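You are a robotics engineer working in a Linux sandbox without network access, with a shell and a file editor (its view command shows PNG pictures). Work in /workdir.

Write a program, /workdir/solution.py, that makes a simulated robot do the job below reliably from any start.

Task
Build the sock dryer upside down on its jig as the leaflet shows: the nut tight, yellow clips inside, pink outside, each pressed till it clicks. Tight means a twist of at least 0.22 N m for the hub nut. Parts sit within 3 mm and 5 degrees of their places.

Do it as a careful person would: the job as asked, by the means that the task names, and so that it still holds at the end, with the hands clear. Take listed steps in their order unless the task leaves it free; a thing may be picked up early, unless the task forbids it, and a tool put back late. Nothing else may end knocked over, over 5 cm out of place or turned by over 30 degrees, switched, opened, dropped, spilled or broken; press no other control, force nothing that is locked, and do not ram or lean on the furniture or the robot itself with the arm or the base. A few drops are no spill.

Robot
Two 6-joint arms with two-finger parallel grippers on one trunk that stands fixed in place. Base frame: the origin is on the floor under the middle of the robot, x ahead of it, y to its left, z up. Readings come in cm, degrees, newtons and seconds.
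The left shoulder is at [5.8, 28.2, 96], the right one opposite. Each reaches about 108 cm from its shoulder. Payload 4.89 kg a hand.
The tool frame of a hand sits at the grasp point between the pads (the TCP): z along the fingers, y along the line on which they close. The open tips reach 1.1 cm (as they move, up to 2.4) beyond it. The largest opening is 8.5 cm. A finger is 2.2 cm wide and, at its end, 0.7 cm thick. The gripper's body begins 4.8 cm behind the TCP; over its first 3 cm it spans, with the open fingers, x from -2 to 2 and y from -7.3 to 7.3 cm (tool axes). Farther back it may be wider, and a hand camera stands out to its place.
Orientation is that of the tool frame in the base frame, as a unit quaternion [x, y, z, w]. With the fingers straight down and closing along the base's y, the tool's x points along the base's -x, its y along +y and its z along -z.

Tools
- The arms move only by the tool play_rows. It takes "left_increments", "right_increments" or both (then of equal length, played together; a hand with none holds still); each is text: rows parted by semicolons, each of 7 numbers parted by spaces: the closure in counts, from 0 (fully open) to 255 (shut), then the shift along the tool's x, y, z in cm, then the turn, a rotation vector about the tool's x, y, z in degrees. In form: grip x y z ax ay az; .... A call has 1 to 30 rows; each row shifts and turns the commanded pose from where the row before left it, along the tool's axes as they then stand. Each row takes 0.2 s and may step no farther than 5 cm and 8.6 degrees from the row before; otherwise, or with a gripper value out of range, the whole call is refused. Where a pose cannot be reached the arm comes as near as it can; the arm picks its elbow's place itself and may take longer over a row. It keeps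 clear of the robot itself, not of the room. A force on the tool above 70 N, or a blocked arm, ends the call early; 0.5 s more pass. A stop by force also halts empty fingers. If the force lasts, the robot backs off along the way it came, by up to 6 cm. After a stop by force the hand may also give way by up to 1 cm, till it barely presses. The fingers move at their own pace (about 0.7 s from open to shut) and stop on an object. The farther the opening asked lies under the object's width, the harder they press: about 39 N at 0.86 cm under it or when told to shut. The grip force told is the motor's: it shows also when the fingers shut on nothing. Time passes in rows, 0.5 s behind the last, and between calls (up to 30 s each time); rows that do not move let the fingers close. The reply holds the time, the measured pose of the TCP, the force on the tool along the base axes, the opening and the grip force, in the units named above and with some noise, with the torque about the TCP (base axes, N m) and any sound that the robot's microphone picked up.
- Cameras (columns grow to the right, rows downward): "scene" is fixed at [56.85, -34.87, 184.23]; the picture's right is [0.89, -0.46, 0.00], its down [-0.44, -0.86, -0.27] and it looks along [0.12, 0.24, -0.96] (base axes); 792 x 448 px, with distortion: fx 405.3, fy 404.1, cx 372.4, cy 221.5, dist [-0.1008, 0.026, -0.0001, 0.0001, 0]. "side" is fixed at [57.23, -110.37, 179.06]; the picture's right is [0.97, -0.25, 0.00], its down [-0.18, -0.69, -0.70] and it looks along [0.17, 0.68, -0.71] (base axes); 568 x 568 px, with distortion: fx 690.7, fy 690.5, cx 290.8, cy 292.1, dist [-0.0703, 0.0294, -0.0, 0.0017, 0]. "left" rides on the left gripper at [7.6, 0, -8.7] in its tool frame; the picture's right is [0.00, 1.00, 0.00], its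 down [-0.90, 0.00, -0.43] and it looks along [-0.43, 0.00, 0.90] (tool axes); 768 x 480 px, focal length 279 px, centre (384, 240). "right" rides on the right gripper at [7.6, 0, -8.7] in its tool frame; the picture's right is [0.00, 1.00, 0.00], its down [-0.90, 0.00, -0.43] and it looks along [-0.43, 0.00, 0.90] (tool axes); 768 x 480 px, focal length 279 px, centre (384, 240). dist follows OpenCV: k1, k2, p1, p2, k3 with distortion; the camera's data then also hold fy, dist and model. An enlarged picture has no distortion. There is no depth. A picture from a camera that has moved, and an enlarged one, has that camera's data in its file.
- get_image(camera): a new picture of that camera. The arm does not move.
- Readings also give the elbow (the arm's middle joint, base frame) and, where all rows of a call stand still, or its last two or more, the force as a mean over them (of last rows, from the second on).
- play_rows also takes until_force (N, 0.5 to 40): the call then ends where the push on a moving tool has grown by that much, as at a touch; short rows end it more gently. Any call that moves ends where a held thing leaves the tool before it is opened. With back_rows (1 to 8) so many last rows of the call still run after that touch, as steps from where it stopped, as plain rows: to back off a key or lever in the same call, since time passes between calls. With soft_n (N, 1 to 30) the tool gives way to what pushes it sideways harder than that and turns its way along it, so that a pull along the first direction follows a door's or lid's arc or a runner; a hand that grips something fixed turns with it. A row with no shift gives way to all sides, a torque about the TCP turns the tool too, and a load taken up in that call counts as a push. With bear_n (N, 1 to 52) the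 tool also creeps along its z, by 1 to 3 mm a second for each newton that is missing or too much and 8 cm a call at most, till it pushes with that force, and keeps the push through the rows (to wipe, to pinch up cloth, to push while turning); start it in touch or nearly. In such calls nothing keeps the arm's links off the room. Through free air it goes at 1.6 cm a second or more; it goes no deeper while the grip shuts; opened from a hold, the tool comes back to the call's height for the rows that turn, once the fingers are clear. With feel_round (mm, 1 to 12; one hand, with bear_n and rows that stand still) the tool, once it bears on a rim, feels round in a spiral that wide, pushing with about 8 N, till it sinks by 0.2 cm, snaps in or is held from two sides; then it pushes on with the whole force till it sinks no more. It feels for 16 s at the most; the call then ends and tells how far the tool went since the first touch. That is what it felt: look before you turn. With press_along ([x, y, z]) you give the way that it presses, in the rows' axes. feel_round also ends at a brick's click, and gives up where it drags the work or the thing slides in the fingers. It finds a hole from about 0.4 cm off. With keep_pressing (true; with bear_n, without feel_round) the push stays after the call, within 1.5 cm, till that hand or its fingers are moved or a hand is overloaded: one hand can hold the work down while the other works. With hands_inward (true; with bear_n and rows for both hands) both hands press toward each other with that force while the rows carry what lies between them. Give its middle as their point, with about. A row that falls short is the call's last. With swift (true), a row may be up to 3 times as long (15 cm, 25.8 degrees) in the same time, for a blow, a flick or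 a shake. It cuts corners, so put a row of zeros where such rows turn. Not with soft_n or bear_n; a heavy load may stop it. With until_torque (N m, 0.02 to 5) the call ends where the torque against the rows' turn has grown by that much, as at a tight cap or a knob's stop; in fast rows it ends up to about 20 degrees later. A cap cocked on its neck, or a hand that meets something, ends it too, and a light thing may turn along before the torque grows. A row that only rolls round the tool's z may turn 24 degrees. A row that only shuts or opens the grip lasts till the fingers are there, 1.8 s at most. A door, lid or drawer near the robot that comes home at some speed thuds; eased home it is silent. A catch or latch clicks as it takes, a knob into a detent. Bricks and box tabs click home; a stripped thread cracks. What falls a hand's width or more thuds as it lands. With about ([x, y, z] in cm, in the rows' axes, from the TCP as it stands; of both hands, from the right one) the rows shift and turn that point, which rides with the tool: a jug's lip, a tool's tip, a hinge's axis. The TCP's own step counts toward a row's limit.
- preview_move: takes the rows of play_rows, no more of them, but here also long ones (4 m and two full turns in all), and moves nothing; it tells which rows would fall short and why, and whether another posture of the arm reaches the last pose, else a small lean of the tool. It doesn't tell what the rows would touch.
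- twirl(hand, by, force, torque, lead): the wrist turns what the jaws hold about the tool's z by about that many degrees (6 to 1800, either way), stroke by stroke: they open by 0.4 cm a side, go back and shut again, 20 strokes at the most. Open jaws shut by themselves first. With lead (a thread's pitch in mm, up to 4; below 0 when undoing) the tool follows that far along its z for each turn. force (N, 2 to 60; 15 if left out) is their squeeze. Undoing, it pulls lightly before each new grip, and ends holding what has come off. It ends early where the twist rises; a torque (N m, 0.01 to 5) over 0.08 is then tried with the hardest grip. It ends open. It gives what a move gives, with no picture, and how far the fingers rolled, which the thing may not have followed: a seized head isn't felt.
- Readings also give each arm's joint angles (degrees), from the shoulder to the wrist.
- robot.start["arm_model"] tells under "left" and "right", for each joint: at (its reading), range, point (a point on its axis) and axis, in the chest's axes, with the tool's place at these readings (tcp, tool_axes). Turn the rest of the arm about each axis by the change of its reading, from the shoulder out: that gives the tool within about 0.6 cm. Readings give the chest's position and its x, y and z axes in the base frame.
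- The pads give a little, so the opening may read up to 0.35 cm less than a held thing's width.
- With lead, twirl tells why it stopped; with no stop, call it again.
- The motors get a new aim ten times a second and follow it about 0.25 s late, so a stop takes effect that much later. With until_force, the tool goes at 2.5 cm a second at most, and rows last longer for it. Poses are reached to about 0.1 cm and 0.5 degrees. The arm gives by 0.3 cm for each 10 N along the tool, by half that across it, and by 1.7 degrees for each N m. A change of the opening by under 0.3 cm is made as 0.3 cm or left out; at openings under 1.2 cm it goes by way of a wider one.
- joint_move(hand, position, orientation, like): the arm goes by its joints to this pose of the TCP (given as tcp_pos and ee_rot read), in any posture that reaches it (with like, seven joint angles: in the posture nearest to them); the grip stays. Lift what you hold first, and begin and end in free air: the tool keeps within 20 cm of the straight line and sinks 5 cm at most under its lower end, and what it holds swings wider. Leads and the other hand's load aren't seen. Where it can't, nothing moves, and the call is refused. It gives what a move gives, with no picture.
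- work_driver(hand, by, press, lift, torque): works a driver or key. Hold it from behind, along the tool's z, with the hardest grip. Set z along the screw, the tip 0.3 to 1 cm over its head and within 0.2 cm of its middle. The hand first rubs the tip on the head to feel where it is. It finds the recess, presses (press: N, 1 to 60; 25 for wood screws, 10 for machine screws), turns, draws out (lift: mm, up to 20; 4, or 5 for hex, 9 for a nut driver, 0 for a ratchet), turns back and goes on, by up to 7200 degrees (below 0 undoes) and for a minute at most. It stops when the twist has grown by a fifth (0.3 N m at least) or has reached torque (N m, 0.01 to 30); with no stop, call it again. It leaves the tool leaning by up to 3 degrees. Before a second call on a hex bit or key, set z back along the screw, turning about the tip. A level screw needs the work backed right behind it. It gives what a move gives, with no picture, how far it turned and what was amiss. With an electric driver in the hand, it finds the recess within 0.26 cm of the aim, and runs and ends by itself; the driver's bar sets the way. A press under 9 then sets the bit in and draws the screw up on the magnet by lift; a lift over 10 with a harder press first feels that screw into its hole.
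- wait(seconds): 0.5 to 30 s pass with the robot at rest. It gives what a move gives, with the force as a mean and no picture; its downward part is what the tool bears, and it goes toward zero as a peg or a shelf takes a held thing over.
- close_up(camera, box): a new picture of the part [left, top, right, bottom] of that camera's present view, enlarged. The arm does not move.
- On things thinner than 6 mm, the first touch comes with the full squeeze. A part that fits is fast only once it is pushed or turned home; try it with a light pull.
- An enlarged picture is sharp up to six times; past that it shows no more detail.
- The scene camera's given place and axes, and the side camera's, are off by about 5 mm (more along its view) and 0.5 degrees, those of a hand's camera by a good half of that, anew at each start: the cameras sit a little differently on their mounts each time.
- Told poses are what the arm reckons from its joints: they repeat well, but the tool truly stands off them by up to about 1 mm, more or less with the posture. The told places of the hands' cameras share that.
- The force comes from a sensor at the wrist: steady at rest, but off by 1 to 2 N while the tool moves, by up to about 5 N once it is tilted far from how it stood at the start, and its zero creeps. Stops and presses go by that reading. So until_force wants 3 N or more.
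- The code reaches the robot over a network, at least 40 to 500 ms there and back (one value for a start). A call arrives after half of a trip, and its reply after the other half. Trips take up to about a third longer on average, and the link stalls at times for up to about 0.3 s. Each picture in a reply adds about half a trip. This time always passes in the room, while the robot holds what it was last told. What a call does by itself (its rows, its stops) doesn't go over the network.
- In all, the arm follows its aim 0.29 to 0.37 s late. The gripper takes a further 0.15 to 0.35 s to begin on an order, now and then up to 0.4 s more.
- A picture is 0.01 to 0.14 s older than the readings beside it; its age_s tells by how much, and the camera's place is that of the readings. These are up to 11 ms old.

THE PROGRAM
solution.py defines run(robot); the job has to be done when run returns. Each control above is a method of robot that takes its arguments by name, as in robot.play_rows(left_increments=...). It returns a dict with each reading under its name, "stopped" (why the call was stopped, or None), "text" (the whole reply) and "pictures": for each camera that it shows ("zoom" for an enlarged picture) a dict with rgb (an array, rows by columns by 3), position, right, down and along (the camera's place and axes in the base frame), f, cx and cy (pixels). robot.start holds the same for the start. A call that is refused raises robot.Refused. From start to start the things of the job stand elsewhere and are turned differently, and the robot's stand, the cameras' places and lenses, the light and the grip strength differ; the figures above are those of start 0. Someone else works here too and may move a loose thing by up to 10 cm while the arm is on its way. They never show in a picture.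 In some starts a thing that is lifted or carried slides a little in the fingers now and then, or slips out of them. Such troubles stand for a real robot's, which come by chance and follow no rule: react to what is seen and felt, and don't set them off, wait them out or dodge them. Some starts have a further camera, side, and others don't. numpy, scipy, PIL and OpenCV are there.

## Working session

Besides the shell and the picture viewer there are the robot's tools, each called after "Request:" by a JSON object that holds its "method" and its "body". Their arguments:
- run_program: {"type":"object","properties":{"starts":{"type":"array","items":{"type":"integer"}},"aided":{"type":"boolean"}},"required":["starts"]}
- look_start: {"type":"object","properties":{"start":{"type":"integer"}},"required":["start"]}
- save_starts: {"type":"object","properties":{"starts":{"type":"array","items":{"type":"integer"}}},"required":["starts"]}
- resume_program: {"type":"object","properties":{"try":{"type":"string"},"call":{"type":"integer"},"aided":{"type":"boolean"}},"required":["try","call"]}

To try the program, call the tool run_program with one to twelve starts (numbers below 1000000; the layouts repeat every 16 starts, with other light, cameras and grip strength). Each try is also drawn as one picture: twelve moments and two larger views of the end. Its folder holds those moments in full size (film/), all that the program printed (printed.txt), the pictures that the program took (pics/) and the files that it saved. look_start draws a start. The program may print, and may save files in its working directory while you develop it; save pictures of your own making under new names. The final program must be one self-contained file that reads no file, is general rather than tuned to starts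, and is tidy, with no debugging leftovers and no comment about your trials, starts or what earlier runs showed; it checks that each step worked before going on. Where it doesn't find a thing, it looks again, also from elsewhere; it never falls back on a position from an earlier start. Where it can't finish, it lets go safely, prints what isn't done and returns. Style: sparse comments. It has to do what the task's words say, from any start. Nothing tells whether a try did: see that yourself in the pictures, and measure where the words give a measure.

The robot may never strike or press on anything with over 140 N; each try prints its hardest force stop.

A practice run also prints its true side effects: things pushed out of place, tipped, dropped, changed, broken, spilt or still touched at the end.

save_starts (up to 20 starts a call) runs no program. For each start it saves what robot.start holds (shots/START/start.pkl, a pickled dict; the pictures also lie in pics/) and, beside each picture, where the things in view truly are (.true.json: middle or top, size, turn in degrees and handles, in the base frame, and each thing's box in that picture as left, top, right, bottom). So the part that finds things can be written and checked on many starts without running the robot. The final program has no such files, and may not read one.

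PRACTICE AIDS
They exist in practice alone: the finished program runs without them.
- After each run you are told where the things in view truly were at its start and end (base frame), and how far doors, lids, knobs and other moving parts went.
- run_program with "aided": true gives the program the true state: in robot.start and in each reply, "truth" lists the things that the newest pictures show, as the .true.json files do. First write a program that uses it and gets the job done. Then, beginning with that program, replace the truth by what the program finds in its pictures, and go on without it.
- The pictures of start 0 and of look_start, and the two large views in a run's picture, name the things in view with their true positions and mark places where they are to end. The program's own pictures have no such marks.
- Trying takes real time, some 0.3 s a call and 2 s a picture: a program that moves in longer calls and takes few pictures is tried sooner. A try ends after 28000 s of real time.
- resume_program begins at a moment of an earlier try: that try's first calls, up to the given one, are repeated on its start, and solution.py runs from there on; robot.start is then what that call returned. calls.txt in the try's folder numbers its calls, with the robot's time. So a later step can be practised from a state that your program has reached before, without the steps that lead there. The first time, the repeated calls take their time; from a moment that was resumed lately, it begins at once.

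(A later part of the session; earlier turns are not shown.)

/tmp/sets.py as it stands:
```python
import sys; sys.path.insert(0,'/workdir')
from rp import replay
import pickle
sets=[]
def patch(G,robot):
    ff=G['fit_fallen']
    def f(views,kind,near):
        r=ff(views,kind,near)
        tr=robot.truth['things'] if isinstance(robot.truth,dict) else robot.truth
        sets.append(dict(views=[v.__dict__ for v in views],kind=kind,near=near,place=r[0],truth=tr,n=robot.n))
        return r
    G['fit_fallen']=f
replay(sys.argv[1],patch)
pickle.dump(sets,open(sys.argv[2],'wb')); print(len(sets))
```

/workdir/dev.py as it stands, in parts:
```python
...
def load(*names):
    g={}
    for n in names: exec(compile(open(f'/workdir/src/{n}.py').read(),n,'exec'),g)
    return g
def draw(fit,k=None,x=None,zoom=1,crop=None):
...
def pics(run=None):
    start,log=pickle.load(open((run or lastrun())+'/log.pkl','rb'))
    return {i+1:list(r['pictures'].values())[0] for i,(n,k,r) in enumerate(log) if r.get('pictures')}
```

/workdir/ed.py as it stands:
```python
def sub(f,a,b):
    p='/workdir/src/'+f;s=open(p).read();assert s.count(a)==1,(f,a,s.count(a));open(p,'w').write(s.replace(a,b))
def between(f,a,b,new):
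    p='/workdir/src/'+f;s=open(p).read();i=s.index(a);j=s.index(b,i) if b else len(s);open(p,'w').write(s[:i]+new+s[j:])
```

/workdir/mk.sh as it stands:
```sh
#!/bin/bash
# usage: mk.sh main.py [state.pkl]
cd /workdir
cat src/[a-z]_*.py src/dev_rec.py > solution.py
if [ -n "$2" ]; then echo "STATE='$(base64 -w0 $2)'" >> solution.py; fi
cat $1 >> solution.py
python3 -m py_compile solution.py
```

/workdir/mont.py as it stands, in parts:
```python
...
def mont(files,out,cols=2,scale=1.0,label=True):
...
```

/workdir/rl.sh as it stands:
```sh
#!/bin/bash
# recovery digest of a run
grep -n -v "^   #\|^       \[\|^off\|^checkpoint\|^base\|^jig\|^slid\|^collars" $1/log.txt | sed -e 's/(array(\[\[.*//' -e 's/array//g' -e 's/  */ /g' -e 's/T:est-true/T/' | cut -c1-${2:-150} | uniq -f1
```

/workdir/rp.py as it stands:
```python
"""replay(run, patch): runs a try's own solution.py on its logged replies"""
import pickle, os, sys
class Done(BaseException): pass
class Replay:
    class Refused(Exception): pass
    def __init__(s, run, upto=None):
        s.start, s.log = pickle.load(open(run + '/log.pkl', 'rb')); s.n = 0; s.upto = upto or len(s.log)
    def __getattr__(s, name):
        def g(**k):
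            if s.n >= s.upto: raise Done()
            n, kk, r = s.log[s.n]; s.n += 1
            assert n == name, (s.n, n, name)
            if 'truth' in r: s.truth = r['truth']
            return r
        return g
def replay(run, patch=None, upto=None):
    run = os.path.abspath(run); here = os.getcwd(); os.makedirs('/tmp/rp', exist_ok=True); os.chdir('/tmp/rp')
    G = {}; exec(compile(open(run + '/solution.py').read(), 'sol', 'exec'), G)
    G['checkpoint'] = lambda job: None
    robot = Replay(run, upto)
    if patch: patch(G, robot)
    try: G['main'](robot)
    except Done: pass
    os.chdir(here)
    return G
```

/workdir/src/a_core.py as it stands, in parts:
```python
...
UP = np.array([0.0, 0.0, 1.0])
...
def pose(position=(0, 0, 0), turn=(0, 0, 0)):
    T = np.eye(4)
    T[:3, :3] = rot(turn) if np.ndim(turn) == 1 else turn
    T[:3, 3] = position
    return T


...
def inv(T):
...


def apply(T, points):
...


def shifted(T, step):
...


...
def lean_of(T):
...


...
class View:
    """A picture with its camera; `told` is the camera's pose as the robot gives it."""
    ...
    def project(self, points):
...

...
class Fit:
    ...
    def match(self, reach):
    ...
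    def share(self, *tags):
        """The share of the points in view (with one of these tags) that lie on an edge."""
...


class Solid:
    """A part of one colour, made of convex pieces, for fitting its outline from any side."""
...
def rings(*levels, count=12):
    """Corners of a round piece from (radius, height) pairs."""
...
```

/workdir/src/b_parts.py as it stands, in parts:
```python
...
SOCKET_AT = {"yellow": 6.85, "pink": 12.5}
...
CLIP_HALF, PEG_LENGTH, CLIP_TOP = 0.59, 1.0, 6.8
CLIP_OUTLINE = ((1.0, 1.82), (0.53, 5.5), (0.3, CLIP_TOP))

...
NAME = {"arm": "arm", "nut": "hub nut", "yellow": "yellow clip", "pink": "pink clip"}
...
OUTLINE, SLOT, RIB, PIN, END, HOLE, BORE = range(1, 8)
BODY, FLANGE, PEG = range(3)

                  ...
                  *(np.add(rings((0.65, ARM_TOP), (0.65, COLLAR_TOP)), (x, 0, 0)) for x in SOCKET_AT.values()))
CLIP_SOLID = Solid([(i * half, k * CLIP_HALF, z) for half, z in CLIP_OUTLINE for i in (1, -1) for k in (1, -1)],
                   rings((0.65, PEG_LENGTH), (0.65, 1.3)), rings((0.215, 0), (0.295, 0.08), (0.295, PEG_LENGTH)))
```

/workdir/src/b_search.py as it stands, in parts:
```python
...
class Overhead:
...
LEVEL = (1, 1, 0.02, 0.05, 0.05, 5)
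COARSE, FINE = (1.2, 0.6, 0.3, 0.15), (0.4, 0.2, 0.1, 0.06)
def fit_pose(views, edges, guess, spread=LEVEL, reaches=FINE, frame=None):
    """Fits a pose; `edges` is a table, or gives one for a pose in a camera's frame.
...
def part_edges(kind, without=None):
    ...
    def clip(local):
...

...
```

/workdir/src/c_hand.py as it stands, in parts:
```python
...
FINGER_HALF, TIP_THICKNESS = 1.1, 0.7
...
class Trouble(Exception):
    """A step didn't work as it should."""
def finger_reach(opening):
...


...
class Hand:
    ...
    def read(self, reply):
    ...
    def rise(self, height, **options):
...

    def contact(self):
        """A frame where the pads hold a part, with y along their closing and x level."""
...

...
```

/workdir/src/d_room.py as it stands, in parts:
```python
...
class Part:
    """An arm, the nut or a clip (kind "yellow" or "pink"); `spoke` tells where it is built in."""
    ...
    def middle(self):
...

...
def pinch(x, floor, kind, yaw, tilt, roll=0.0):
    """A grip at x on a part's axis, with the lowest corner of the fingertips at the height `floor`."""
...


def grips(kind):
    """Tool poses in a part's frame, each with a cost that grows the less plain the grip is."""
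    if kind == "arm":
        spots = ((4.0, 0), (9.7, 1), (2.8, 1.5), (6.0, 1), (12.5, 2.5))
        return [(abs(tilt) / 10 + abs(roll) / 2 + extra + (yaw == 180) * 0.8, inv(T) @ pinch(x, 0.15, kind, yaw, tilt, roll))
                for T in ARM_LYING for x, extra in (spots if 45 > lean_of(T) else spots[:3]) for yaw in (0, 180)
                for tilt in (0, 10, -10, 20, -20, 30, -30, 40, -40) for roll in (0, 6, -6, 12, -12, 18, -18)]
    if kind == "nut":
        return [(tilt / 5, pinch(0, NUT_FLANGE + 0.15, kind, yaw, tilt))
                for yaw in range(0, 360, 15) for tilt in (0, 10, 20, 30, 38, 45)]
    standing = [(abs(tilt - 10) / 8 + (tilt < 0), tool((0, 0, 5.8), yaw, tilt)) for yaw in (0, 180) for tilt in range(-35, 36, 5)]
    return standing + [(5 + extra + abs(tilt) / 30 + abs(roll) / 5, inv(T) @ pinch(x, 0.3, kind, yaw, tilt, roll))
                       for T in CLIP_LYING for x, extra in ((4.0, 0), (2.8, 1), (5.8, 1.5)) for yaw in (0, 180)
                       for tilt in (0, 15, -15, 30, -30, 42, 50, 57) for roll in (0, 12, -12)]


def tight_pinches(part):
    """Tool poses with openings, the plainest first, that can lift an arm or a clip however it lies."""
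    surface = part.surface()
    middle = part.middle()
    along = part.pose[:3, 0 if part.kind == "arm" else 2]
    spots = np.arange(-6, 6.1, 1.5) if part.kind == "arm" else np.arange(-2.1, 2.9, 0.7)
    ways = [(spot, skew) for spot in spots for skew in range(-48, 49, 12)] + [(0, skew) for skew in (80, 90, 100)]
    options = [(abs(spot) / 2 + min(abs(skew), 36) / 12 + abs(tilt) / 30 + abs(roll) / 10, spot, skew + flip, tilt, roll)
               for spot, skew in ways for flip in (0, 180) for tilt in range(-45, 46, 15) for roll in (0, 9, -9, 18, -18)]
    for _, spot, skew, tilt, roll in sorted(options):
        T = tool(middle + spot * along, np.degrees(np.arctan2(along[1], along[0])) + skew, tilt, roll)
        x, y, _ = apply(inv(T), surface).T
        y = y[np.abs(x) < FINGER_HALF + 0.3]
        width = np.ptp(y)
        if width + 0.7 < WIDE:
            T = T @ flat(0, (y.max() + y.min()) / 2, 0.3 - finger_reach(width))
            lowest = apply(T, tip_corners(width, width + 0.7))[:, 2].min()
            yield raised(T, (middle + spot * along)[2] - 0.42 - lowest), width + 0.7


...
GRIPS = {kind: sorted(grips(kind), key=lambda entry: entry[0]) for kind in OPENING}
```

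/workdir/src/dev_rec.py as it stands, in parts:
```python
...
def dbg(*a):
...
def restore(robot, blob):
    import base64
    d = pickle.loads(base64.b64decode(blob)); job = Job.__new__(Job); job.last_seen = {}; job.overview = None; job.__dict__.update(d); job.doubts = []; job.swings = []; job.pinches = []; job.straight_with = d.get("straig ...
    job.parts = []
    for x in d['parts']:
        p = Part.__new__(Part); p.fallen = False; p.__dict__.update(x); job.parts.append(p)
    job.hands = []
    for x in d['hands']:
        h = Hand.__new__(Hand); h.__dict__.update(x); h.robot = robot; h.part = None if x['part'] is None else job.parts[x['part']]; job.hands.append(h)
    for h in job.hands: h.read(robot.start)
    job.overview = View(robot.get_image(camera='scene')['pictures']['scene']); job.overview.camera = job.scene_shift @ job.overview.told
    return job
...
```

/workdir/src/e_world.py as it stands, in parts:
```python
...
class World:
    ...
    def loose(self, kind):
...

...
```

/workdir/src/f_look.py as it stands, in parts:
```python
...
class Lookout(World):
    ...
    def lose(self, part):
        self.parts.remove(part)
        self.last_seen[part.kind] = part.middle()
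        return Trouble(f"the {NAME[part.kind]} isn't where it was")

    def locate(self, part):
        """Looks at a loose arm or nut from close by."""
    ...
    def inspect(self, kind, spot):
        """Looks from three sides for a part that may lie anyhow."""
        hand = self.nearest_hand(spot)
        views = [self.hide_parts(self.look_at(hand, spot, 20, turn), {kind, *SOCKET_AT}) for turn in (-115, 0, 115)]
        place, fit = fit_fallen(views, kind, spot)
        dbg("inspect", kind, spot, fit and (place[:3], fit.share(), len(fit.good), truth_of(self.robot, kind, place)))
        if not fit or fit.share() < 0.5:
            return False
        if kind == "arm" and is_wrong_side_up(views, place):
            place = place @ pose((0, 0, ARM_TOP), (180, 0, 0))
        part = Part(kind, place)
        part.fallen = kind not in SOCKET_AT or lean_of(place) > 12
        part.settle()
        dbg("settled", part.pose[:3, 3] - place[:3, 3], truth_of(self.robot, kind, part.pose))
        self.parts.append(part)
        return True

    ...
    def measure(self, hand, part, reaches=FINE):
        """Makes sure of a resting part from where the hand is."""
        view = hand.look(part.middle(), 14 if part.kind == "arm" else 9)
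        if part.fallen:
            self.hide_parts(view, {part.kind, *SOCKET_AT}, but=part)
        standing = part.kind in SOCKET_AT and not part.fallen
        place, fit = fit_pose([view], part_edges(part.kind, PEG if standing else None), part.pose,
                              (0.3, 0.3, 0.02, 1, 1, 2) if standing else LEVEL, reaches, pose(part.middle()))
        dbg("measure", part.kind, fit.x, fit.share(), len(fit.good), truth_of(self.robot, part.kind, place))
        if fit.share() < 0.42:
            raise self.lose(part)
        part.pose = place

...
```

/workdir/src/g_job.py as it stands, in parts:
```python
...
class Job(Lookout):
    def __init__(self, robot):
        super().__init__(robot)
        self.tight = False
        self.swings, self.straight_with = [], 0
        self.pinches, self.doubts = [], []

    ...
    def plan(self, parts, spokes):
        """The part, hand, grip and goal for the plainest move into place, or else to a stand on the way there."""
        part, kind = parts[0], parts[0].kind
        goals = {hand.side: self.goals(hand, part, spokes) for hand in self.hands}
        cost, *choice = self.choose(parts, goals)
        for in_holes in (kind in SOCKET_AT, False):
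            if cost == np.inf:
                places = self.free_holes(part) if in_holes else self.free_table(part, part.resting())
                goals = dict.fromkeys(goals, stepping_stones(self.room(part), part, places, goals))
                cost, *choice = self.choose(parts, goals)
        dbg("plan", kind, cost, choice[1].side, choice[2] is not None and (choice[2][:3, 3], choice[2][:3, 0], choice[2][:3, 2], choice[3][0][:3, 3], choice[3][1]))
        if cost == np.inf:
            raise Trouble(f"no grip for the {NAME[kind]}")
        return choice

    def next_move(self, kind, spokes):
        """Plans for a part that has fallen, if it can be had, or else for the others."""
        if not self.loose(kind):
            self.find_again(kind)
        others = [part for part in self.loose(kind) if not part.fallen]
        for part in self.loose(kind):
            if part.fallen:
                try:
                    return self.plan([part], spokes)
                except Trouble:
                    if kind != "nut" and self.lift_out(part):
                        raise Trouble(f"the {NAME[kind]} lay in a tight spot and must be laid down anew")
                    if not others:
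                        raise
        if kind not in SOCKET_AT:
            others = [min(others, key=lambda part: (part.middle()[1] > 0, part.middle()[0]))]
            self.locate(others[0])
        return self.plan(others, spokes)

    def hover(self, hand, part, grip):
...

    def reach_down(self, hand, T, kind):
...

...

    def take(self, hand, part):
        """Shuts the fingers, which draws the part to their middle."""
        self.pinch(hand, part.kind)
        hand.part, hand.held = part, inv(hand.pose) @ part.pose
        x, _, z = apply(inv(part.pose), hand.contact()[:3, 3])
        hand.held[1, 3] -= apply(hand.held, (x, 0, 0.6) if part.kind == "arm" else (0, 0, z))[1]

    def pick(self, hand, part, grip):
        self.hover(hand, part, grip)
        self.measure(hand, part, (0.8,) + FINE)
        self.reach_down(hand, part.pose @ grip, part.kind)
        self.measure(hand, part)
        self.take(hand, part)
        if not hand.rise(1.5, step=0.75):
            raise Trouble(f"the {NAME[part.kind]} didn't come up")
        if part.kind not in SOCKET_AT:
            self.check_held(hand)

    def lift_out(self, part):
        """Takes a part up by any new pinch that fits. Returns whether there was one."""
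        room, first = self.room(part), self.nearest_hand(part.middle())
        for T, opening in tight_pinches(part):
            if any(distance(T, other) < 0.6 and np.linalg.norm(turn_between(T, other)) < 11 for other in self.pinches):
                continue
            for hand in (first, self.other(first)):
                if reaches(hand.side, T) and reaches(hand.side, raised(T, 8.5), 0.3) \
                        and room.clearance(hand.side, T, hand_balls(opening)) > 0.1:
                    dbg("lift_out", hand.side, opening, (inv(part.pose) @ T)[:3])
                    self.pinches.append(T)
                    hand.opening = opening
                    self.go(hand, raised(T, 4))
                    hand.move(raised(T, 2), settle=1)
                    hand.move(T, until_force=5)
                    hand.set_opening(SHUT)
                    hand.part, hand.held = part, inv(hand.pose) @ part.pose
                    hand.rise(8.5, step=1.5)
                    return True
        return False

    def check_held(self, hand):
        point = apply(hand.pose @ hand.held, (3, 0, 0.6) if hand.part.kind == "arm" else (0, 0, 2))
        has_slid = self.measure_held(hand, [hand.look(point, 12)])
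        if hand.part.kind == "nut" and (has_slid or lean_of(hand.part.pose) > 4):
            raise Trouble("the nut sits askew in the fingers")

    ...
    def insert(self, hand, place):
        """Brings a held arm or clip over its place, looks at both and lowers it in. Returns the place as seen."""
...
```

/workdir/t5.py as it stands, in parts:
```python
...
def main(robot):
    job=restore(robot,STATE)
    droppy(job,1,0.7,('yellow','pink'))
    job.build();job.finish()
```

```bash
cd /workdir; python3 - <<'E'
from ed import *
between('b_parts.py','CLIP_SOLID = Solid(',None,'''CLIP_SOLID = Solid(rings((0.21, 0), (0.285, 0.08), (0.285, 1.1)), rings((0.64, PEG_LENGTH), (0.64, 1.35)),
                   rings((0.25, 1.25), (0.25, 4)),
                   *([(i * x, k * CLIP_HALF, z) for x, z in CLIP_OUTLINE + LEVER_INSIDE for k in (1, -1)] for i in (1, -1)))
''')
sub('b_parts.py','CLIP_OUTLINE = ((1.0, 1.82), (0.53, 5.5), (0.3, CLIP_TOP))','CLIP_OUTLINE = ((1.0, 1.82), (0.53, 5.5), (0.27, CLIP_TOP - 0.02))\nLEVER_INSIDE = ((-0.05, CLIP_TOP - 0.02), (-0.05, 4.4), (0.77, 1.79))')
sub('b_parts.py','BODY, FLANGE, PEG = range(3)','PEG = 0')
E
grep -n "BODY\|FLANGE[^_]" src/*.py | grep -v NUT_FLANGE; cat > /tmp/c.py <<'E'
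import sys; sys.path.insert(0,'/workdir')
from dev import *; from mont import mont
G=load('a_core','b_parts','b_search','c_hand','d_room'); globals().update({k:v for k,v in G.items() if not k.startswith('__')})
sets=pickle.load(open('/tmp/sets28.pkl','rb')); poses=pickle.load(open('/tmp/poses28.pkl','rb'))
items=[]
for s,T in zip(sets,poses):
    for d in s['views']:
        v=View.__new__(View); v.__dict__.update(d); items.append([v,T])
ims=[]
for v,T in items:
    T,f=fit_pose([v],part_edges('yellow'),T,(0.1,0.1,0.1,0.5,0.5,0.5),(0.1,0.06),pose(Part('yellow',T).middle()))
    print(round(f.share(),2),end=' ')
    if f.share()<0.66:
        im=draw(f,zoom=2)[0]; x,y=(v.project(Part('yellow',T).middle())*2).astype(int); ims.append(np.clip(im[max(0,y-200):y+200,x-200:x+200]*1.4,0,255).astype('u1'))
mont(ims[:6],'/tmp/m.png',3,1.0)
E
python3 /tmp/c.py
```

```text
0.79 0.88 0.91 0.49 0.69 0.81 0.59 0.7 0.8 0.87 0.87 0.72 0.66 0.73 0.61 0.87 0.88 0.62 0.66 0.88 0.57 0.6 0.7 0.6 0.84 0.73 0.78 0.63 0.9 0.92 
```

View /tmp/m.png

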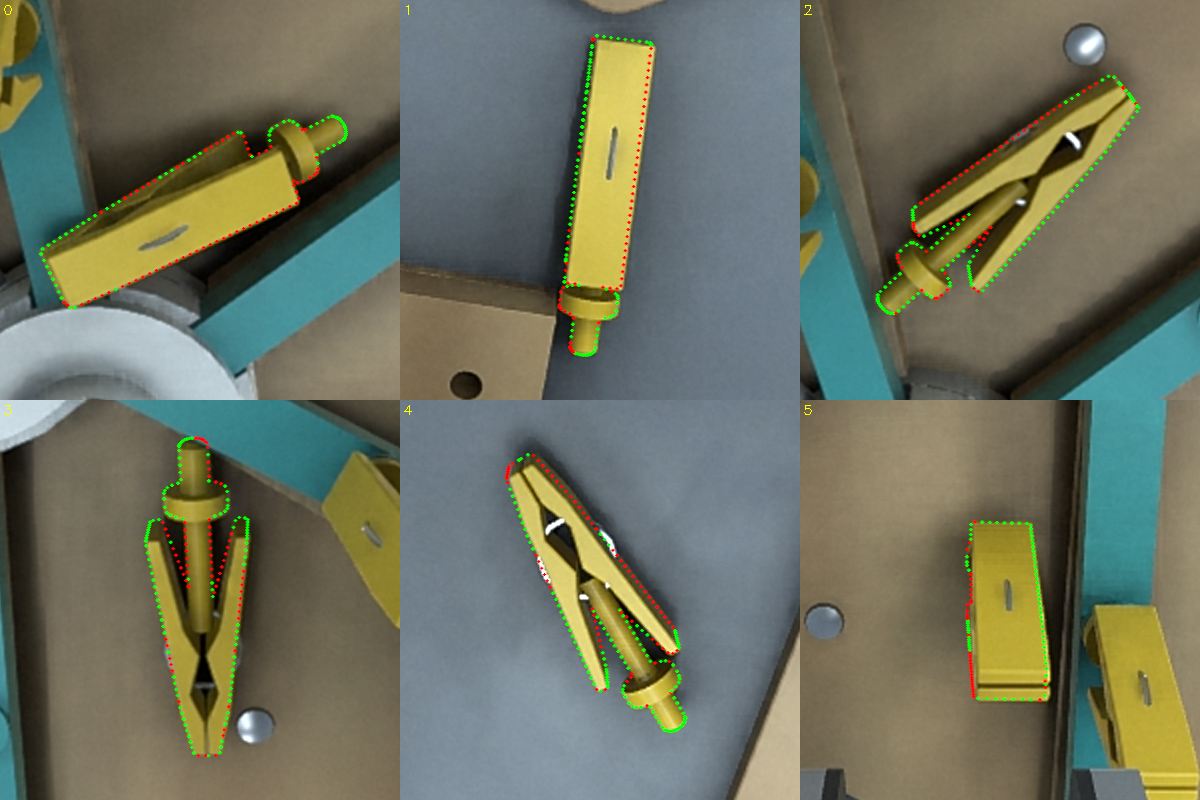

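```bash
cd /workdir; cat > /tmp/cmp.py <<'E'
import sys; sys.path.insert(0,'/workdir')
from rp import replay
from dev import *
N=load('a_core','b_parts','b_search','c_hand','d_room')
import io,contextlib
rows=[]
def patch(G,robot):
    fp=G['fit_pose']
    def f(views,edges,guess,spread=G['LEVEL'],reaches=G['FINE'],frame=None):
        r=fp(views,edges,guess,spread,reaches,frame)
        fr=sys._getframe(1); name=fr.f_code.co_name
        if name in('measure','measure_held') :
            kind=fr.f_locals.get('kind') or fr.f_locals['part'].kind
            if kind in('yellow','pink'):
                e=N['part_edges'](kind,N['PEG'] if fr.f_locals.get('standing') else None)
                r2=N['fit_pose'](views,e,guess,spread,reaches,frame)
                tr=robot.truth['things'] if isinstance(robot.truth,dict) else robot.truth
                c=[t for t in tr if kind in t['name']]
                if c:
                    mid=N['Part'](kind,r[0]).middle(); t=min(c,key=lambda t:np.linalg.norm(mid-t['centre']))
                    if np.linalg.norm(mid-t['centre'])<1:
                        rows.append((name,kind,*(mid-t['centre']),*(N['Part'](kind,r2[0]).middle()-t['centre']),r[1].share(),r2[1].share(),len(r[1].good),len(r2[1].good),np.linalg.norm(r[0][:3,3]-r2[0][:3,3])))
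        return r
    G['fit_pose']=f
with contextlib.redirect_stdout(io.StringIO()): replay(sys.argv[1],patch)
for name in('measure','measure_held'):
    for kind in('yellow','pink'):
        a=np.array([r[2:] for r in rows if r[:2]==(name,kind)])
        if len(a): print(sys.argv[1][-10:],name[-7:],kind[:4],len(a),'rms old',np.sqrt((a[:,:3]**2).mean(0)).round(3),'new',np.sqrt((a[:,3:6]**2).mean(0)).round(3),'share',a[:,6:8].mean(0).round(2),a[:,6:8].min(0).round(2),'n',a[:,8:10].mean(0).round(),'tipdiff',a[:,10].mean().round(3),a[:,10].max().round(2))
E
nproc; for r in runs/026_start0 runs/026_start3 runs/027_start8 runs/027_start10; do python3 /tmp/cmp.py $r > /tmp/cmp_$(basename $r).txt 2>&1 & done; wait; cat /tmp/cmp_*.txt
```

```text
2
026_start0 measure yell 19 rms old [0.145 0.033 0.013] new [0.144 0.031 0.014] share [0.97 0.97] [0.87 0.86] n [84. 99.] tipdiff 0.024 0.05
026_start0 measure pink 6 rms old [0.086 0.069 0.014] new [0.08  0.082 0.023] share [0.99 0.99] [0.99 0.98] n [77. 97.] tipdiff 0.03 0.05
026_start0 re_held yell 9 rms old [0.131 0.037 0.059] new [0.124 0.036 0.054] share [0.96 0.9 ] [0.86 0.76] n [30. 45.] tipdiff 0.038 0.06
026_start0 re_held pink 3 rms old [0.084 0.077 0.031] new [0.088 0.083 0.055] share [1.   0.92] [1.  0.9] n [30. 44.] tipdiff 0.046 0.05
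026_start3 measure yell 12 rms old [0.043 0.022 0.013] new [0.044 0.031 0.017] share [0.99 0.96] [0.94 0.79] n [76. 96.] tipdiff 0.027 0.07
026_start3 measure pink 6 rms old [0.008 0.071 0.013] new [0.011 0.091 0.025] share [0.98 0.98] [0.96 0.96] n [ 80. 102.] tipdiff 0.035 0.06
026_start3 re_held yell 6 rms old [0.04  0.047 0.048] new [0.042 0.049 0.066] share [1.   0.97] [1.   0.93] n [33. 49.] tipdiff 0.038 0.04
026_start3 re_held pink 3 rms old [0.043 0.066 0.012] new [0.035 0.069 0.049] share [1.  0.9] [1.   0.86] n [35. 51.] tipdiff 0.057 0.06
27_start10 measure yell 12 rms old [0.025 0.046 0.014] new [0.026 0.038 0.015] share [0.96 0.95] [0.55 0.51] n [78. 93.] tipdiff 0.032 0.05
27_start10 measure pink 6 rms old [0.02  0.105 0.018] new [0.03  0.117 0.026] share [0.99 1.  ] [0.99 0.99] n [ 79. 106.] tipdiff 0.033 0.05
27_start10 re_held yell 6 rms old [0.062 0.04  0.031] new [0.063 0.044 0.05 ] share [0.98 0.95] [0.96 0.92] n [40. 52.] tipdiff 0.044 0.05
27_start10 re_held pink 3 rms old [0.037 0.057 0.015] new [0.035 0.058 0.039] share [0.95 0.92] [0.88 0.86] n [38. 55.] tipdiff 0.045 0.05
027_start8 measure yell 12 rms old [0.056 0.049 0.013] new [0.054 0.05  0.017] share [0.99 0.97] [0.92 0.81] n [76. 92.] tipdiff 0.022 0.03
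027_start8 measure pink 6 rms old [0.075 0.121 0.01 ] new [0.075 0.103 0.019] share [0.96 0.97] [0.92 0.89] n [75. 91.] tipdiff 0.024 0.05
027_start8 re_held yell 6 rms old [0.045 0.029 0.04 ] new [0.048 0.033 0.046] share [0.99 0.95] [0.96 0.9 ] n [32. 47.] tipdiff 0.035 0.04
027_start8 re_held pink 3 rms old [0.086 0.115 0.056] new [0.087 0.113 0.072] share [1.   0.97] [1.   0.96] n [29. 45.] tipdiff 0.036 0.04
```

```bash
cd /workdir; python3 - <<'E'
from ed import *
sub('b_parts.py','(0.27, CLIP_TOP - 0.02))\nLEVER_INSIDE = ((-0.05, CLIP_TOP - 0.02), (-0.05, 4.4), (0.77, 1.79))','(0.28, CLIP_TOP))\nLEVER_INSIDE = ((-0.05, CLIP_TOP), (-0.05, 4.4), (0.77, 1.79))')
sub('d_room.py','''def grips(kind):''','''def overlap(grip):
    """How much of a clip's length the pads cover."""
    x, _, z = apply(inv(grip), np.outer(np.arange(1.8, CLIP_TOP, 0.05), UP)).T
    return 0.05 * np.sum((np.abs(x) < FINGER_HALF) & (z < finger_reach(2 * CLIP_HALF)))


def grips(kind):''')
between('d_room.py','    return standing + [(5 + extra','def tight_pinches','''    lying = [(5 + extra + abs(tilt) / 30 + abs(roll) / 3, inv(T) @ pinch(x, 0.15, kind, yaw, tilt, roll))
             for T in CLIP_LYING for x, extra in ((3.8, 0), (2.8, 0.5), (4.8, 1.5)) for yaw in (0, 180)
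             for tilt in (0, 15, -15, 30, -30, 42, 50, 57) for roll in (0, 6, -6, 12, -12)]
    return standing + [(cost + 2 * max(0.0, 1.5 - overlap(grip)), grip) for cost, grip in lying if overlap(grip) > 0.8]


''')
sub('d_room.py','''    spots = np.arange(-6, 6.1, 1.5)''','''    level = along if abs(along[2]) < 0.7 else part.pose[:3, 0]
    spots = np.arange(-6, 6.1, 1.5)''')
sub('d_room.py','np.arctan2(along[1], along[0])) + skew','np.arctan2(level[1], level[0])) + skew')
sub('d_room.py','''        x, y, _ = apply(inv(T), surface).T
        y = y[np.abs(x) < FINGER_HALF + 0.3]''','''        x, y, z = apply(inv(T), surface).T
        y = y[(np.abs(x) < FINGER_HALF + 0.3) & (z < 1.5)]''')
sub('f_look.py','''        part.fallen = kind not in SOCKET_AT or lean_of(place) > 12
''','''        part.fallen = True
''')
sub('f_look.py','''        self.parts.remove(part)
''','''        self.parts = [other for other in self.parts if other is not part]
''')
between('f_look.py','        standing = part.kind in SOCKET_AT and not part.fallen','        dbg("measure"','''        standing = part.kind in SOCKET_AT and lean_of(part.pose) < 12
        spread = (0.3, 0.3, 0.02, 1, 1, 4) if standing else (0.1, 0.1, 0.02, 0.05, 0.05, 3) if part.fallen else LEVEL
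        place, fit = fit_pose([view], part_edges(part.kind, PEG if standing else None), part.pose, spread, reaches,
                              pose(part.middle()))
''')
between('g_job.py','        for part in self.loose(kind):\n            if part.fallen:','        if kind not in SOCKET_AT:\n            others','''        for part in self.loose(kind):
            if part.fallen:
                fumbled, self.fumbled = self.fumbled, False
                move = self.plan([part], spokes)
                if (fumbled or not move) and kind != "nut" and self.lift_out(part):
                    raise Trouble(f"the {NAME[kind]} lay awkwardly and must be laid down anew")
                if move:
                    return move
''')
sub('g_job.py','''        if kind not in SOCKET_AT:
            others = [min(others, key=lambda part: (part.middle()[1] > 0, part.middle()[0]))]
            self.locate(others[0])
        return self.plan(others, spokes)
''','''        if others and kind not in SOCKET_AT:
            others = [min(others, key=lambda part: (part.middle()[1] > 0, part.middle()[0]))]
            self.locate(others[0])
        move = others and self.plan(others, spokes)
        if not move:
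            if others:
                others[0].fallen = True
            raise Trouble(f"no grip for the {NAME[kind]}")
        return move
''')
sub('g_job.py','''        if cost == np.inf:
            raise Trouble(f"no grip for the {NAME[kind]}")
        return choice
''','''        return choice if cost < np.inf else None
''')
between('g_job.py','    def take(self','    def lift_out','''    def take(self, hand, part):
        """Shuts the fingers, which draws the part to their middle and lays its faces against the pads."""
        self.pinch(hand, part.kind)
        held = inv(hand.pose) @ part.pose
        x, _, z = apply(inv(part.pose), hand.contact()[:3, 3])
        at = apply(held, (x, 0, 0.6) if part.kind == "arm" else (0, 0, z))
        face = max(np.vstack([held[:3, :3].T, -held[:3, :3].T]), key=lambda normal: normal[1])
        turn = np.degrees(np.cross(face, (0, 1, 0))) * (part.kind != "nut")
        hand.part, hand.held = part, pose(at * (1, 0, 1), turn) @ shifted(held, -at)

    def pick(self, hand, part, grip):
        self.hover(hand, part, grip)
        self.measure(hand, part, (0.8,) + FINE)
        try:
            self.reach_down(hand, part.pose @ grip, part.kind)
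            self.measure(hand, part)
            self.take(hand, part)
        except Trouble:
            self.fumbled = part.fallen
            self.lose(part)
            raise
        if not hand.rise(1.5, step=0.75):
            raise Trouble(f"the {NAME[part.kind]} didn't come up")
        if part.kind not in SOCKET_AT:
            self.check_held(hand)

''')
sub('g_job.py','        self.tight = False\n','        self.tight = self.fumbled = False\n')
sub('dev_rec.py','job.pinches = [];','job.pinches = []; job.fumbled = False;')
E
python3 - <<'E'
import sys; sys.path.insert(0,'/workdir')
from dev import *
G=load('a_core','b_parts','b_search','c_hand','d_room'); globals().update({k:v for k,v in G.items() if not k.startswith('__')})
print(len(GRIPS['pink']))
for T in CLIP_LYING[::2]:
  for x in (3.8,2.8,4.8):
    for yaw in (0,180):
      print(x,yaw,[[round(overlap(inv(T)@pinch(x,0.15,'pink',yaw,t,r)),1) for r in (0,6,12)] for t in (0,-30,30,42,50,57)])
E
```

```text
502
3.8 0 [[np.float64(2.2), np.float64(2.2), np.float64(2.2)], [np.float64(1.0), np.float64(0.5), np.float64(0.1)], [np.float64(1.0), np.float64(0.5), np.float64(0.1)], [np.float64(0.9), np.float64(0.4), np.float64(0.1)], [np.float64(0.9), np.float64(0.4), np.float64(0.1)], [np.float64(1.0), np.float64(0.6), np.float64(0.1)]]
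3.8 180 [[np.float64(2.2), np.float64(2.2), np.float64(2.2)], [np.float64(1.0), np.float64(0.5), np.float64(0.1)], [np.float64(1.0), np.float64(0.5), np.float64(0.1)], [np.float64(0.9), np.float64(0.4), np.float64(0.1)], [np.float64(0.9), np.float64(0.4), np.float64(0.1)], [np.float64(1.0), np.float64(0.6), np.float64(0.1)]]
2.8 0 [[np.float64(2.1), np.float64(2.1), np.float64(2.1)], [np.float64(1.0), np.float64(0.5), np.float64(0.1)], [np.float64(1.0), np.float64(0.5), np.float64(0.1)], [np.float64(0.9), np.float64(0.4), np.float64(0.1)], [np.float64(0.9), np.float64(0.4), np.float64(0.1)], [np.float64(1.0), np.float64(0.6), np.float64(0.1)]]
2.8 180 [[np.float64(2.1), np.float64(2.1), np.float64(2.1)], [np.float64(1.0), np.float64(0.5), np.float64(0.1)], [np.float64(1.0), np.float64(0.5), np.float64(0.1)], [np.float64(0.9), np.float64(0.4), np.float64(0.1)], [np.float64(0.9), np.float64(0.4), np.float64(0.1)], [np.float64(1.0), np.float64(0.6), np.float64(0.1)]]
4.8 0 [[np.float64(2.2), np.float64(2.2), np.float64(2.2)], [np.float64(1.0), np.float64(0.5), np.float64(0.1)], [np.float64(1.0), np.float64(0.5), np.float64(0.1)], [np.float64(0.9), np.float64(0.4), np.float64(0.1)], [np.float64(0.9), np.float64(0.4), np.float64(0.1)], [np.float64(1.0), np.float64(0.6), np.float64(0.1)]]
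4.8 180 [[np.float64(2.2), np.float64(2.2), np.float64(2.2)], [np.float64(1.0), np.float64(0.5), np.float64(0.1)], [np.float64(1.0), np.float64(0.5), np.float64(0.1)], [np.float64(0.9), np.float64(0.4), np.float64(0.1)], [np.float64(0.9), np.float64(0.4), np.float64(0.1)], [np.float64(1.0), np.float64(0.6), np.float64(0.1)]]
3.8 0 [[np.float64(2.2), np.float64(2.2), np.float64(2.2)], [np.float64(1.4), np.float64(0.8), np.float64(0.3)], [np.float64(1.4), np.float64(1.0), np.float64(0.6)], [np.float64(1.2), np.float64(0.8), np.float64(0.5)], [np.float64(1.4), np.float64(0.8), np.float64(0.5)], [np.float64(1.5), np.float64(1.0), np.float64(0.6)]]
3.8 180 [[np.float64(2.2), np.float64(2.2), np.float64(2.2)], [np.float64(1.4), np.float64(1.0), np.float64(0.6)], [np.float64(1.4), np.float64(0.8), np.float64(0.3)], [np.float64(1.1), np.float64(0.7), np.float64(0.3)], [np.float64(1.1), np.float64(0.6), np.float64(0.4)], [np.float64(1.2), np.float64(0.7), np.float64(0.4)]]
2.8 0 [[np.float64(2.2), np.float64(2.2), np.float64(2.2)], [np.float64(1.8), np.float64(1.2), np.float64(0.6)], [np.float64(1.6), np.float64(1.2), np.float64(0.8)], [np.float64(1.4), np.float64(1.1), np.float64(0.8)], [np.float64(1.4), np.float64(1.2), np.float64(0.8)], [np.float64(1.4), np.float64(1.2), np.float64(0.8)]]
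2.8 180 [[np.float64(2.2), np.float64(2.2), np.float64(2.2)], [np.float64(1.6), np.float64(1.2), np.float64(0.8)], [np.float64(1.8), np.float64(1.2), np.float64(0.6)], [np.float64(1.4), np.float64(1.0), np.float64(0.6)], [np.float64(1.4), np.float64(1.0), np.float64(0.6)], [np.float64(1.4), np.float64(1.0), np.float64(0.6)]]
4.8 0 [[np.float64(2.2), np.float64(2.2), np.float64(1.5)], [np.float64(1.0), np.float64(0.4), np.float64(0.0)], [np.float64(1.2), np.float64(0.7), np.float64(0.3)], [np.float64(1.0), np.float64(0.6), np.float64(0.2)], [np.float64(1.1), np.float64(0.6), np.float64(0.2)], [np.float64(1.2), np.float64(0.6), np.float64(0.2)]]
4.8 180 [[np.float64(2.2), np.float64(2.2), np.float64(1.5)], [np.float64(1.2), np.float64(0.7), np.float64(0.3)], [np.float64(1.0), np.float64(0.4), np.float64(0.0)], [np.float64(0.8), np.float64(0.4), np.float64(0.0)], [np.float64(0.8), np.float64(0.4), np.float64(0.0)], [np.float64(0.9), np.float64(0.4), np.float64(0.2)]]
```

```bash
cd /workdir; python3 - <<'E'
from ed import *
sub('d_room.py','(z < finger_reach(2 * CLIP_HALF)))','(z < finger_reach(2 * CLIP_HALF) - 0.1))')
sub('d_room.py','max(0.0, 1.5 - overlap(grip)), grip) for cost, grip in lying if overlap(grip) > 0.8]','max(0.0, 1.3 - overlap(grip)), grip) for cost, grip in lying if overlap(grip) > 0.6]')
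sub('g_job.py','''            if others:
                others[0].fallen = True
''','')
E
sed -i 's/droppy(job,1,0.7/droppy(job,2,0.6/' t5.py; ./mk.sh t5.py runs/027_start7/state_256.pkl
```

```text
(no output)
```

Request:
{"method": "resume_program", "body": {"try": "027_start7", "call": 256, "aided": true}}

```text
start 7: the program ran to its end; ended at 2628 s after 834 calls; force stops 0; side effects: none; picture: runs/029_start7/film.png
truly, at the start (base frame, cm): dryer arm middle [66.4, 31.0, 74.7], turned 76.0 degrees; dryer arm middle [73.5, -27.3, 74.7], turned 80.0 degrees; dryer arm middle [59.9, 33.2, 74.7], turned -90.0 degrees; dryer arm middle [92.1, -24.2, 74.7], turned -100.0 degrees; dryer arm middle [66.2, 17.1, 74.7], turned -150.0 degrees; dryer arm middle [65.7, -28.0, 74.7], turned -69.0 degrees; hub nut middle [82.0, 47.2, 75.2], turned -93.0 degrees; yellow sock clip middle [80.0, 38.0, 78.0], turned -90.0 degrees; yellow sock clip middle [80.0, 32.5, 78.0], turned -90.0 degrees; yellow sock clip middle [80.0, 27.0, 78.0], turned -90.0 degrees; yellow sock clip middle [85.6, 38.0, 78.0], turned -90.0 degrees; yellow sock clip middle [85.6, 32.5, 78.0], turned -90.0 degrees; yellow sock clip middle [85.6, 27.0, 78.0], turned -90.0 degrees; pink sock clip middle [80.0, -25.0, 78.0], turned -90.0 degrees; pink sock clip middle [80.0, -30.5, 78.0], turned -90.0 degrees; pink sock clip middle [80.0, -36.0, 78.0], turned -90.0 degrees
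truly, at the end (base frame, cm): dryer arm middle [85.9, -3.4, 76.3], turned -29.0 degrees; dryer arm middle [70.6, 5.4, 76.3], turned 151.0 degrees; dryer arm middle [70.7, -3.3, 76.3], turned -151.0 degrees; dryer arm middle [78.2, 9.8, 76.3], turned 91.0 degrees; dryer arm middle [85.9, 5.4, 76.3], turned 31.0 degrees; dryer arm middle [78.2, -7.8, 76.3], turned -90.0 degrees; hub nut middle [78.3, 1.0, 78.0], turned -131.0 degrees; yellow sock clip middle [70.4, 5.5, 79.4], turned 150.0 degrees; yellow sock clip middle [78.2, 10.1, 79.4], turned -90.0 degrees; yellow sock clip middle [86.2, -3.5, 79.4], turned 149.0 degrees; yellow sock clip middle [70.4, -3.5, 79.4], turned -150.0 degrees; yellow sock clip middle [78.2, -8.1, 79.4], turned 90.0 degrees; yellow sock clip middle [86.1, 5.6, 79.4], turned -150.0 degrees; pink sock clip middle [90.9, 8.4, 79.4], turned 31.0 degrees; pink sock clip middle [78.2, -13.7, 79.4], turned -90.0 degrees; pink sock clip middle [82.4, 7.4, 75.4], turned 75.0 degrees
Trouble: dropped.
Trouble: the yellow clip lay awkwardly and must be laid down anew.
Trouble: the yellow clip isn't where it was.
Trouble: the yellow clip lay awkwardly and must be laid down anew.
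Trouble: dropped.
Trouble: dropped.
Trouble: dropped.
Trouble: no pink clip in sight.
Trouble: dropped.
Trouble: dropped.
Trouble: dropped.
Trouble: no pink clip in sight.
Trouble: no pink clip in sight.
Trouble: no pink clip in sight.
Trouble: no pink clip in sight.
Trouble: no pink clip in sight.
Trouble: no pink clip in sight.
Trouble: no pink clip in sight.
Trouble: no pink clip in sight.
Trouble: no pink clip in sight.
Not done: the pink clips; the last check.
```

```bash
cd /workdir; ./rl.sh runs/029_start7 170 | grep -v "^[0-9]*:measure\|pressed\|: \[" | cut -c1-175 | head -90
```

```text
2:plan yellow 2.754 left (([0. , 0. , 5.8]), ([-0.985, 0. , -0.174]), ([ 0.174, 0. , -0.985]), ([78.217, -8.053, 75.995]), -90)
13:DROP yellow [ 2.35 -5.504 0. ] 82.784
16:TROUBLE dropped
25:spots yellow [77.746 -2.941 74. ] [([81.833, -3.505, 75.5 ])]
32:inspect yellow [81.833 -3.505 75.5 ] 
35:settled [0. 0. 0.] T [ 0.11 -0.03 -0.09] yaw -0.6 tilt 66.2/67
38:plan yellow inf left False
39:lift_out right 2.978 [[ 0.026 0.931 -0.365 0.968]
48:TROUBLE the yellow clip lay awkwardly and must be laid down anew
58:spots yellow [ 74.815 -19.966 74. ] [([ 74.646, -19.824, 75.5 ])]
65:inspect yellow [ 74.646 -19.824 75.5 ] 
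68:settled [-0.013 0.008 -0.148] T [ 0.02 -0.03 -0.01] yaw 0.6 tilt 90.0/91
71:plan yellow 11.594 left (([-0. , 2.197, 4.705]), ([-0. , -0.5 , 0.866]), ([ 0. , -0.866, -0.5 ]), ([80.052, 27.089, 74.6 ]), None)
79:TROUBLE the yellow clip isn't where it was
88:spots yellow [ 74.625 -19.991 74. ] [([ 74.686, -19.975, 75.5 ])]
95:inspect yellow [ 74.686 -19.975 75.5 ] 
98:settled [-0.011 0.002 -0.2 ] T [ 0.04 -0.03 -0.01] yaw 0.6 tilt 90.0/91
99:plan yellow 10.196 right (([-0. , 2.197, 4.705]), ([-0. , 0.5 , -0.866]), ([ 0. , -0.866, -0.5 ]), ([80.052, 27.089, 74.6 ]), None)
100:lift_out right 2.612 [[-0. 1. 0. 0. ]
108:TROUBLE the yellow clip lay awkwardly and must be laid down anew
118:spots yellow [ 71.263 -19.888 74. ] [([ 71.219, -19.777, 75.5 ])]
125:inspect yellow [ 71.219 -19.777 75.5 ] 
128:settled [0. 0. 0.] T [ 0.08 -0.01 0.1 ] yaw -0.4 tilt 89.8/91
131:plan yellow 11.535 left (([-0. , 2.197, 4.705]), ([-0. , -0.5 , 0.866]), ([ 0. , -0.866, -0.5 ]), ([80.052, 27.089, 74.6 ]), None)
144:held yellow [ 0.023 0.08 0.026 -0.124 0.247 -0.142] 0.731 67 T [-0.08 -0.05 0.18] yaw 2.6 tilt 0.2/1
157:plan yellow 2.341 left (([0. , 0. , 5.8]), ([-0.985, 0. , -0.174]), ([ 0.174, 0. , -0.985]), ([78.217, -8.053, 75.995]), -90)
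172:held yellow [-0.084 0.034 -0.064 -0.078 1.091 -0.12 ] 0.844 45 T [-0.04 -0.04 -0.03] yaw -0.2 tilt 1.2/1
181:stir 0.07 [ 0.017 -0.026 0.074]
191:plan yellow 2.311 left (([0. , 0. , 5.8]), ([-0.985, 0. , -0.174]), ([ 0.174, 0. , -0.985]), ([70.334, 5.681, 75.996]), 150)
204:held yellow [-0.04 0.039 -0.039 -0.043 0.293 -0.075] 0.911 45 T [ 0.05 0.05 -0.03] yaw 0.1 tilt 0.1/0
219:plan yellow 2.95 left (([0. , 0. , 5.8]), ([-0.985, 0. , -0.174]), ([ 0.174, 0. , -0.985]), ([70.275, -3.386, 75.996]), -150)
231:DROP yellow [-0.555 3.508 0. ] 86.591
234:TROUBLE dropped
241:spots yellow [74.896 5.972 74. ] [([75.7 , 6.54, 75.5 ])]
248:inspect yellow [75.7 6.54 75.5 ] 
251:settled [0. 0. 0.] T [-0.06 0.13 0.24] yaw -2.9 tilt 71.5/74
254:plan yellow 13.367 left (([-2.199, -0. , 5.03 ]), ([ 0.134, -0. , 0.991]), ([ 0.991, 0. , -0.134]), ([74.686, 18.575, 75.215]), None)
269:plan yellow 8.035 left (([-2.082, -0. , 4.785]), ([ 0.569, -0. , 0.822]), ([ 0.822, 0. , -0.569]), ([80.052, 27.089, 74.6 ]), None)
282:held yellow [ 0.01 0.035 0.045 -0.094 0.083 -0.064] 0.906 32 T [-0.07 -0. -0.04] yaw 1.1 tilt 0.3/1
294:plan yellow 2.129 left (([0. , 0. , 5.8]), ([-0.985, 0. , -0.174]), ([ 0.174, 0. , -0.985]), ([70.275, -3.386, 75.996]), -150)
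306:DROP yellow [-4.103 1.849 0. ] 87.356
309:TROUBLE dropped
316:spots yellow [71.17 4.144 74. ] [([75.398, 2.358, 75.5 ])]
323:inspect yellow [75.398 2.358 75.5 ] 
326:settled [0. 0. 0.] T [-0.07 0.08 -0.08] yaw -5.3 tilt 1.3/0
329:plan yellow 5.067 left (([0. , 0. , 5.8]), ([-0.985, 0. , -0.174]), ([ 0.174, 0. , -0.985]), ([70.275, -3.386, 75.996]), -150)
342:held yellow [-0.027 0.04 0.015 -0.032 -0.116 -0.013] 0.911 45 T [-0.05 -0.02 -0.13] yaw -0.3 tilt 0.3/1
350:stir 0.07 [0.098 0.017 0.059]
359:plan pink 5.059 right (([0. , 0. , 5.8]), ([ 0.94 , -0. , -0.342]), ([-0.342, 0. , -0.94 ]), ([91.119, 8.154, 75.993]), 30)
372:DROP pink [ 9.137 -1.896 0. ] 88.07
375:TROUBLE dropped
383:spots pink [84.482 0.338 74. ] [([84.748, -0.992, 75.5 ])]
391:inspect pink [84.748 -0.992 75.5 ] 
396:spots pink None [([84.572, -0.387, 75.5 ])]
399:spots pink [68.255 1.086 73.996] []
402:spots pink [90.254 1.047 73.993] [([84.505, -1.048, 75.5 ])]
405:spots pink [68.304 29.086 73.996] [([84.187, -1.98 , 75.5 ])]
408:spots pink [90.304 29.047 73.993] []
412:spots pink [ 68.205 -26.914 73.996] []
415:spots pink [ 90.205 -26.953 73.993] [([84.169, 0.956, 75.5 ])]
419:spots pink [68.343 51.086 73.997] []
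422:spots pink [90.343 51.047 73.993] []
426:spots pink [ 68.166 -48.914 73.996] []
429:spots pink [ 90.166 -48.953 73.992] []
430:TROUBLE no pink clip in sight
436:plan pink 5.077 right (([0. , 0. , 5.8]), ([-0.94 , 0. , -0.342]), ([ 0.342, 0. , -0.94 ]), ([91.119, 8.154, 75.993]), 30)
447:DROP pink [-2.763 4.013 0. ] 84.711
450:TROUBLE dropped
458:spots pink [72.623 6.268 74. ] [([73.173, 10.991, 75.5 ]), ([85.128, -1.155, 75.5 ])]
465:inspect pink [73.173 10.991 75.5 ] 
468:settled [ 0.003 0.004 -0.131] T [-0.06 0.02 -0.01] yaw 0.1 tilt 97.3/97
471:plan pink 12.746 left (([-1.97 , -0. , 4.976]), ([ 0.678, -0. , 0.735]), ([ 0.735, 0. , -0.678]), ([80.052, 27.089, 74.6 ]), None)
484:held pink [-0.001 0.036 -0.005 -0.096 -0.007 -0.081] 1.0 22 T [-0.09 -0.03 -0.03] yaw 0.2 tilt 0.3/0
496:plan pink 1.452 left (([0. , 0. , 5.8]), ([-0.985, 0. , -0.174]), ([ 0.174, 0. , -0.985]), ([91.042, 8.285, 75.993]), 30)
509:held pink [-0.033 0.038 0.017 -0.22 0.09 -0.121] 0.956 45 T [-0.09 0.03 0.05] yaw -0.1 tilt 0.2/1
524:plan pink 3.199 right (([0. , 0. , 5.8]), ([-0.985, 0. , -0.174]), ([ 0.174, 0. , -0.985]), ([91.142, -6.4 , 75.996]), -30)
538:held pink [ 0.077 -0.041 0.053 0.082 -0.651 0.099] 0.952 42 T [ 0.06 -14.85 2.01] yaw -59.8 tilt 1.0/0
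546:stir 0.07 [0.062 0.014 0.214]
554:plan pink 1.104 right (([0. , 0. , 5.8]), ([-0.985, 0. , -0.174]), ([ 0.174, 0. , -0.985]), ([ 78.527, -13.936, 76. ]), -90)
565:DROP pink [-12.038 2.225 0. ] 85.325
568:TROUBLE dropped
576:spots pink [63.299 4.536 74. ] [([67.233, 2.906, 75.5 ])]
583:inspect pink [67.233 2.906 75.5 ] 
586:settled [0. 0. 0.] T [-0.04 0.09 0.01] yaw -2.8 tilt 0.6/0
589:plan pink 3.737 left (([0. , 0. , 5.8]), ([-0.985, 0. , -0.174]), ([ 0.174, 0. , -0.985]), ([ 78.389, -13.77 , 76. ]), -90)
602:held pink [-0.062 0.05 -0.006 0.147 -0.082 -0.016] 0.956 45 T [-0.06 0.06 -0.02] yaw -0.2 tilt 0.3/0
610:stir 0.07 [0.057 0.047 0.109]
620:plan pink 4.992 right (([0. , 0. , 5.8]), ([ 0.985, -0. , -0.174]), ([-0.174, 0. , -0.985]), ([78.105, 15.658, 75.997]), 90)
632:DROP pink [1.204 3.862 0. ] 87.309
635:TROUBLE dropped
```

```bash
cd /workdir; sed -n '72,79p;384,394p' runs/029_start7/log.txt | cut -c1-170 | grep -v play_;  ./rl.sh runs/029_start7 170 | sed -n '/^635/,$p' | head -12; python3 /tmp/sets.py runs/029_start7 /tmp/sets29.pkl | tail -1
```

```text
   #50 close_up left
measure yellow [-0.097  0.041  0.001 -0.007  0.001 -0.329] 0.609 161 T:est-true [-0.07  0.01 -0.01] yaw 0.3 tilt 90.0/91
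   #53 close_up left
measure yellow [ 0.003 -0.073  0.007 -0.003  0.     1.425] 0.376 117 T:est-true [-0.07 -0.06 -0.  ] yaw 1.7 tilt 90.0/91
TROUBLE the yellow clip isn't where it was
   #261 close_up right
   #263 close_up right
   #265 close_up right
inspect pink [84.748 -0.992 75.5  ] (array([[-0.101,  0.434, -0.895, 87.851],
       [-0.503,  0.754,  0.422, -2.342],
       [ 0.859,  0.493,  0.142, 75.947]]), 0.38315217391304346, 368, 'T:est-true [ 4.81 24.09 -1.57] yaw -11.4 tilt 81.9/0')
635:TROUBLE dropped
643:spots pink [76.334 5.956 74. ] [([82.79, 7.44, 75.5 ]), ([85.123, -0.827, 75.5 ])]
650:inspect pink [82.79 7.44 75.5 ] 
660:inspect pink [85.123 -0.827 75.5 ] 
665:spots pink None [([82.569, 7.414, 75.5 ]), ([84.742, -0.435, 75.5 ])]
668:spots pink [68.255 1.086 73.996] [([82.84 , 7.484, 75.5 ])]
671:spots pink [90.254 1.047 73.993] [([84.561, -1.056, 75.5 ]), ([83.66 , 7.151, 75.5 ])]
674:spots pink [68.304 29.086 73.996] [([84.109, -2.048, 75.5 ])]
677:spots pink [90.304 29.047 73.993] [([82.629, 7.411, 75.5 ])]
681:spots pink [ 68.205 -26.914 73.996] [([83.455, 8.005, 75.5 ])]
684:spots pink [ 90.205 -26.953 73.993] [([84.234, 1.092, 75.5 ])]
688:spots pink [68.343 51.086 73.997] []
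27
```

```bash
cd /workdir; sed -n '650,664p' runs/029_start7/log.txt | cut -c1-170 | grep -v play_; python3 - <<'E'
import sys; sys.path.insert(0,'/workdir')
from dev import *; from mont import mont
P=pics('runs/029_start7')
import re
L=open('runs/029_start7/log.txt').read().split('\n')
ns=[int(re.match(r'\s+#(\d+)',x).group(1)) for x in L[643:650] if 'close_up' in x]
mont([np.ascontiguousarray(P[n]['rgb'][...,::-1])[60:420,144:624] for n in [261,263,265]+ns+[50,53] if n in P],'/tmp/m.png',3,0.9)
E
```

```text
inspect pink [82.79  7.44 75.5 ] (array([[ 0.133,  0.483, -0.865, 87.586],
       [-0.315,  0.848,  0.425, -2.285],
       [ 0.94 ,  0.216,  0.265, 75.323]]), 0.44876325088339225, 283, 'T:est-true [ 2.24 -8.24  0.82] yaw 37.8 tilt 74.7/91')
   #444 close_up right
   #446 close_up right
   #448 close_up right
inspect pink [85.123 -0.827 75.5  ] (array([[ 0.113,  0.442, -0.89 , 87.874],
       [-0.175,  0.891,  0.42 , -2.409],
       [ 0.978,  0.109,  0.178, 75.92 ]]), 0.4131578947368421, 380, 'T:est-true [ 2.45 -8.38  1.12] yaw 47.8 tilt 79.8/91')
   #450 get_image scene
```

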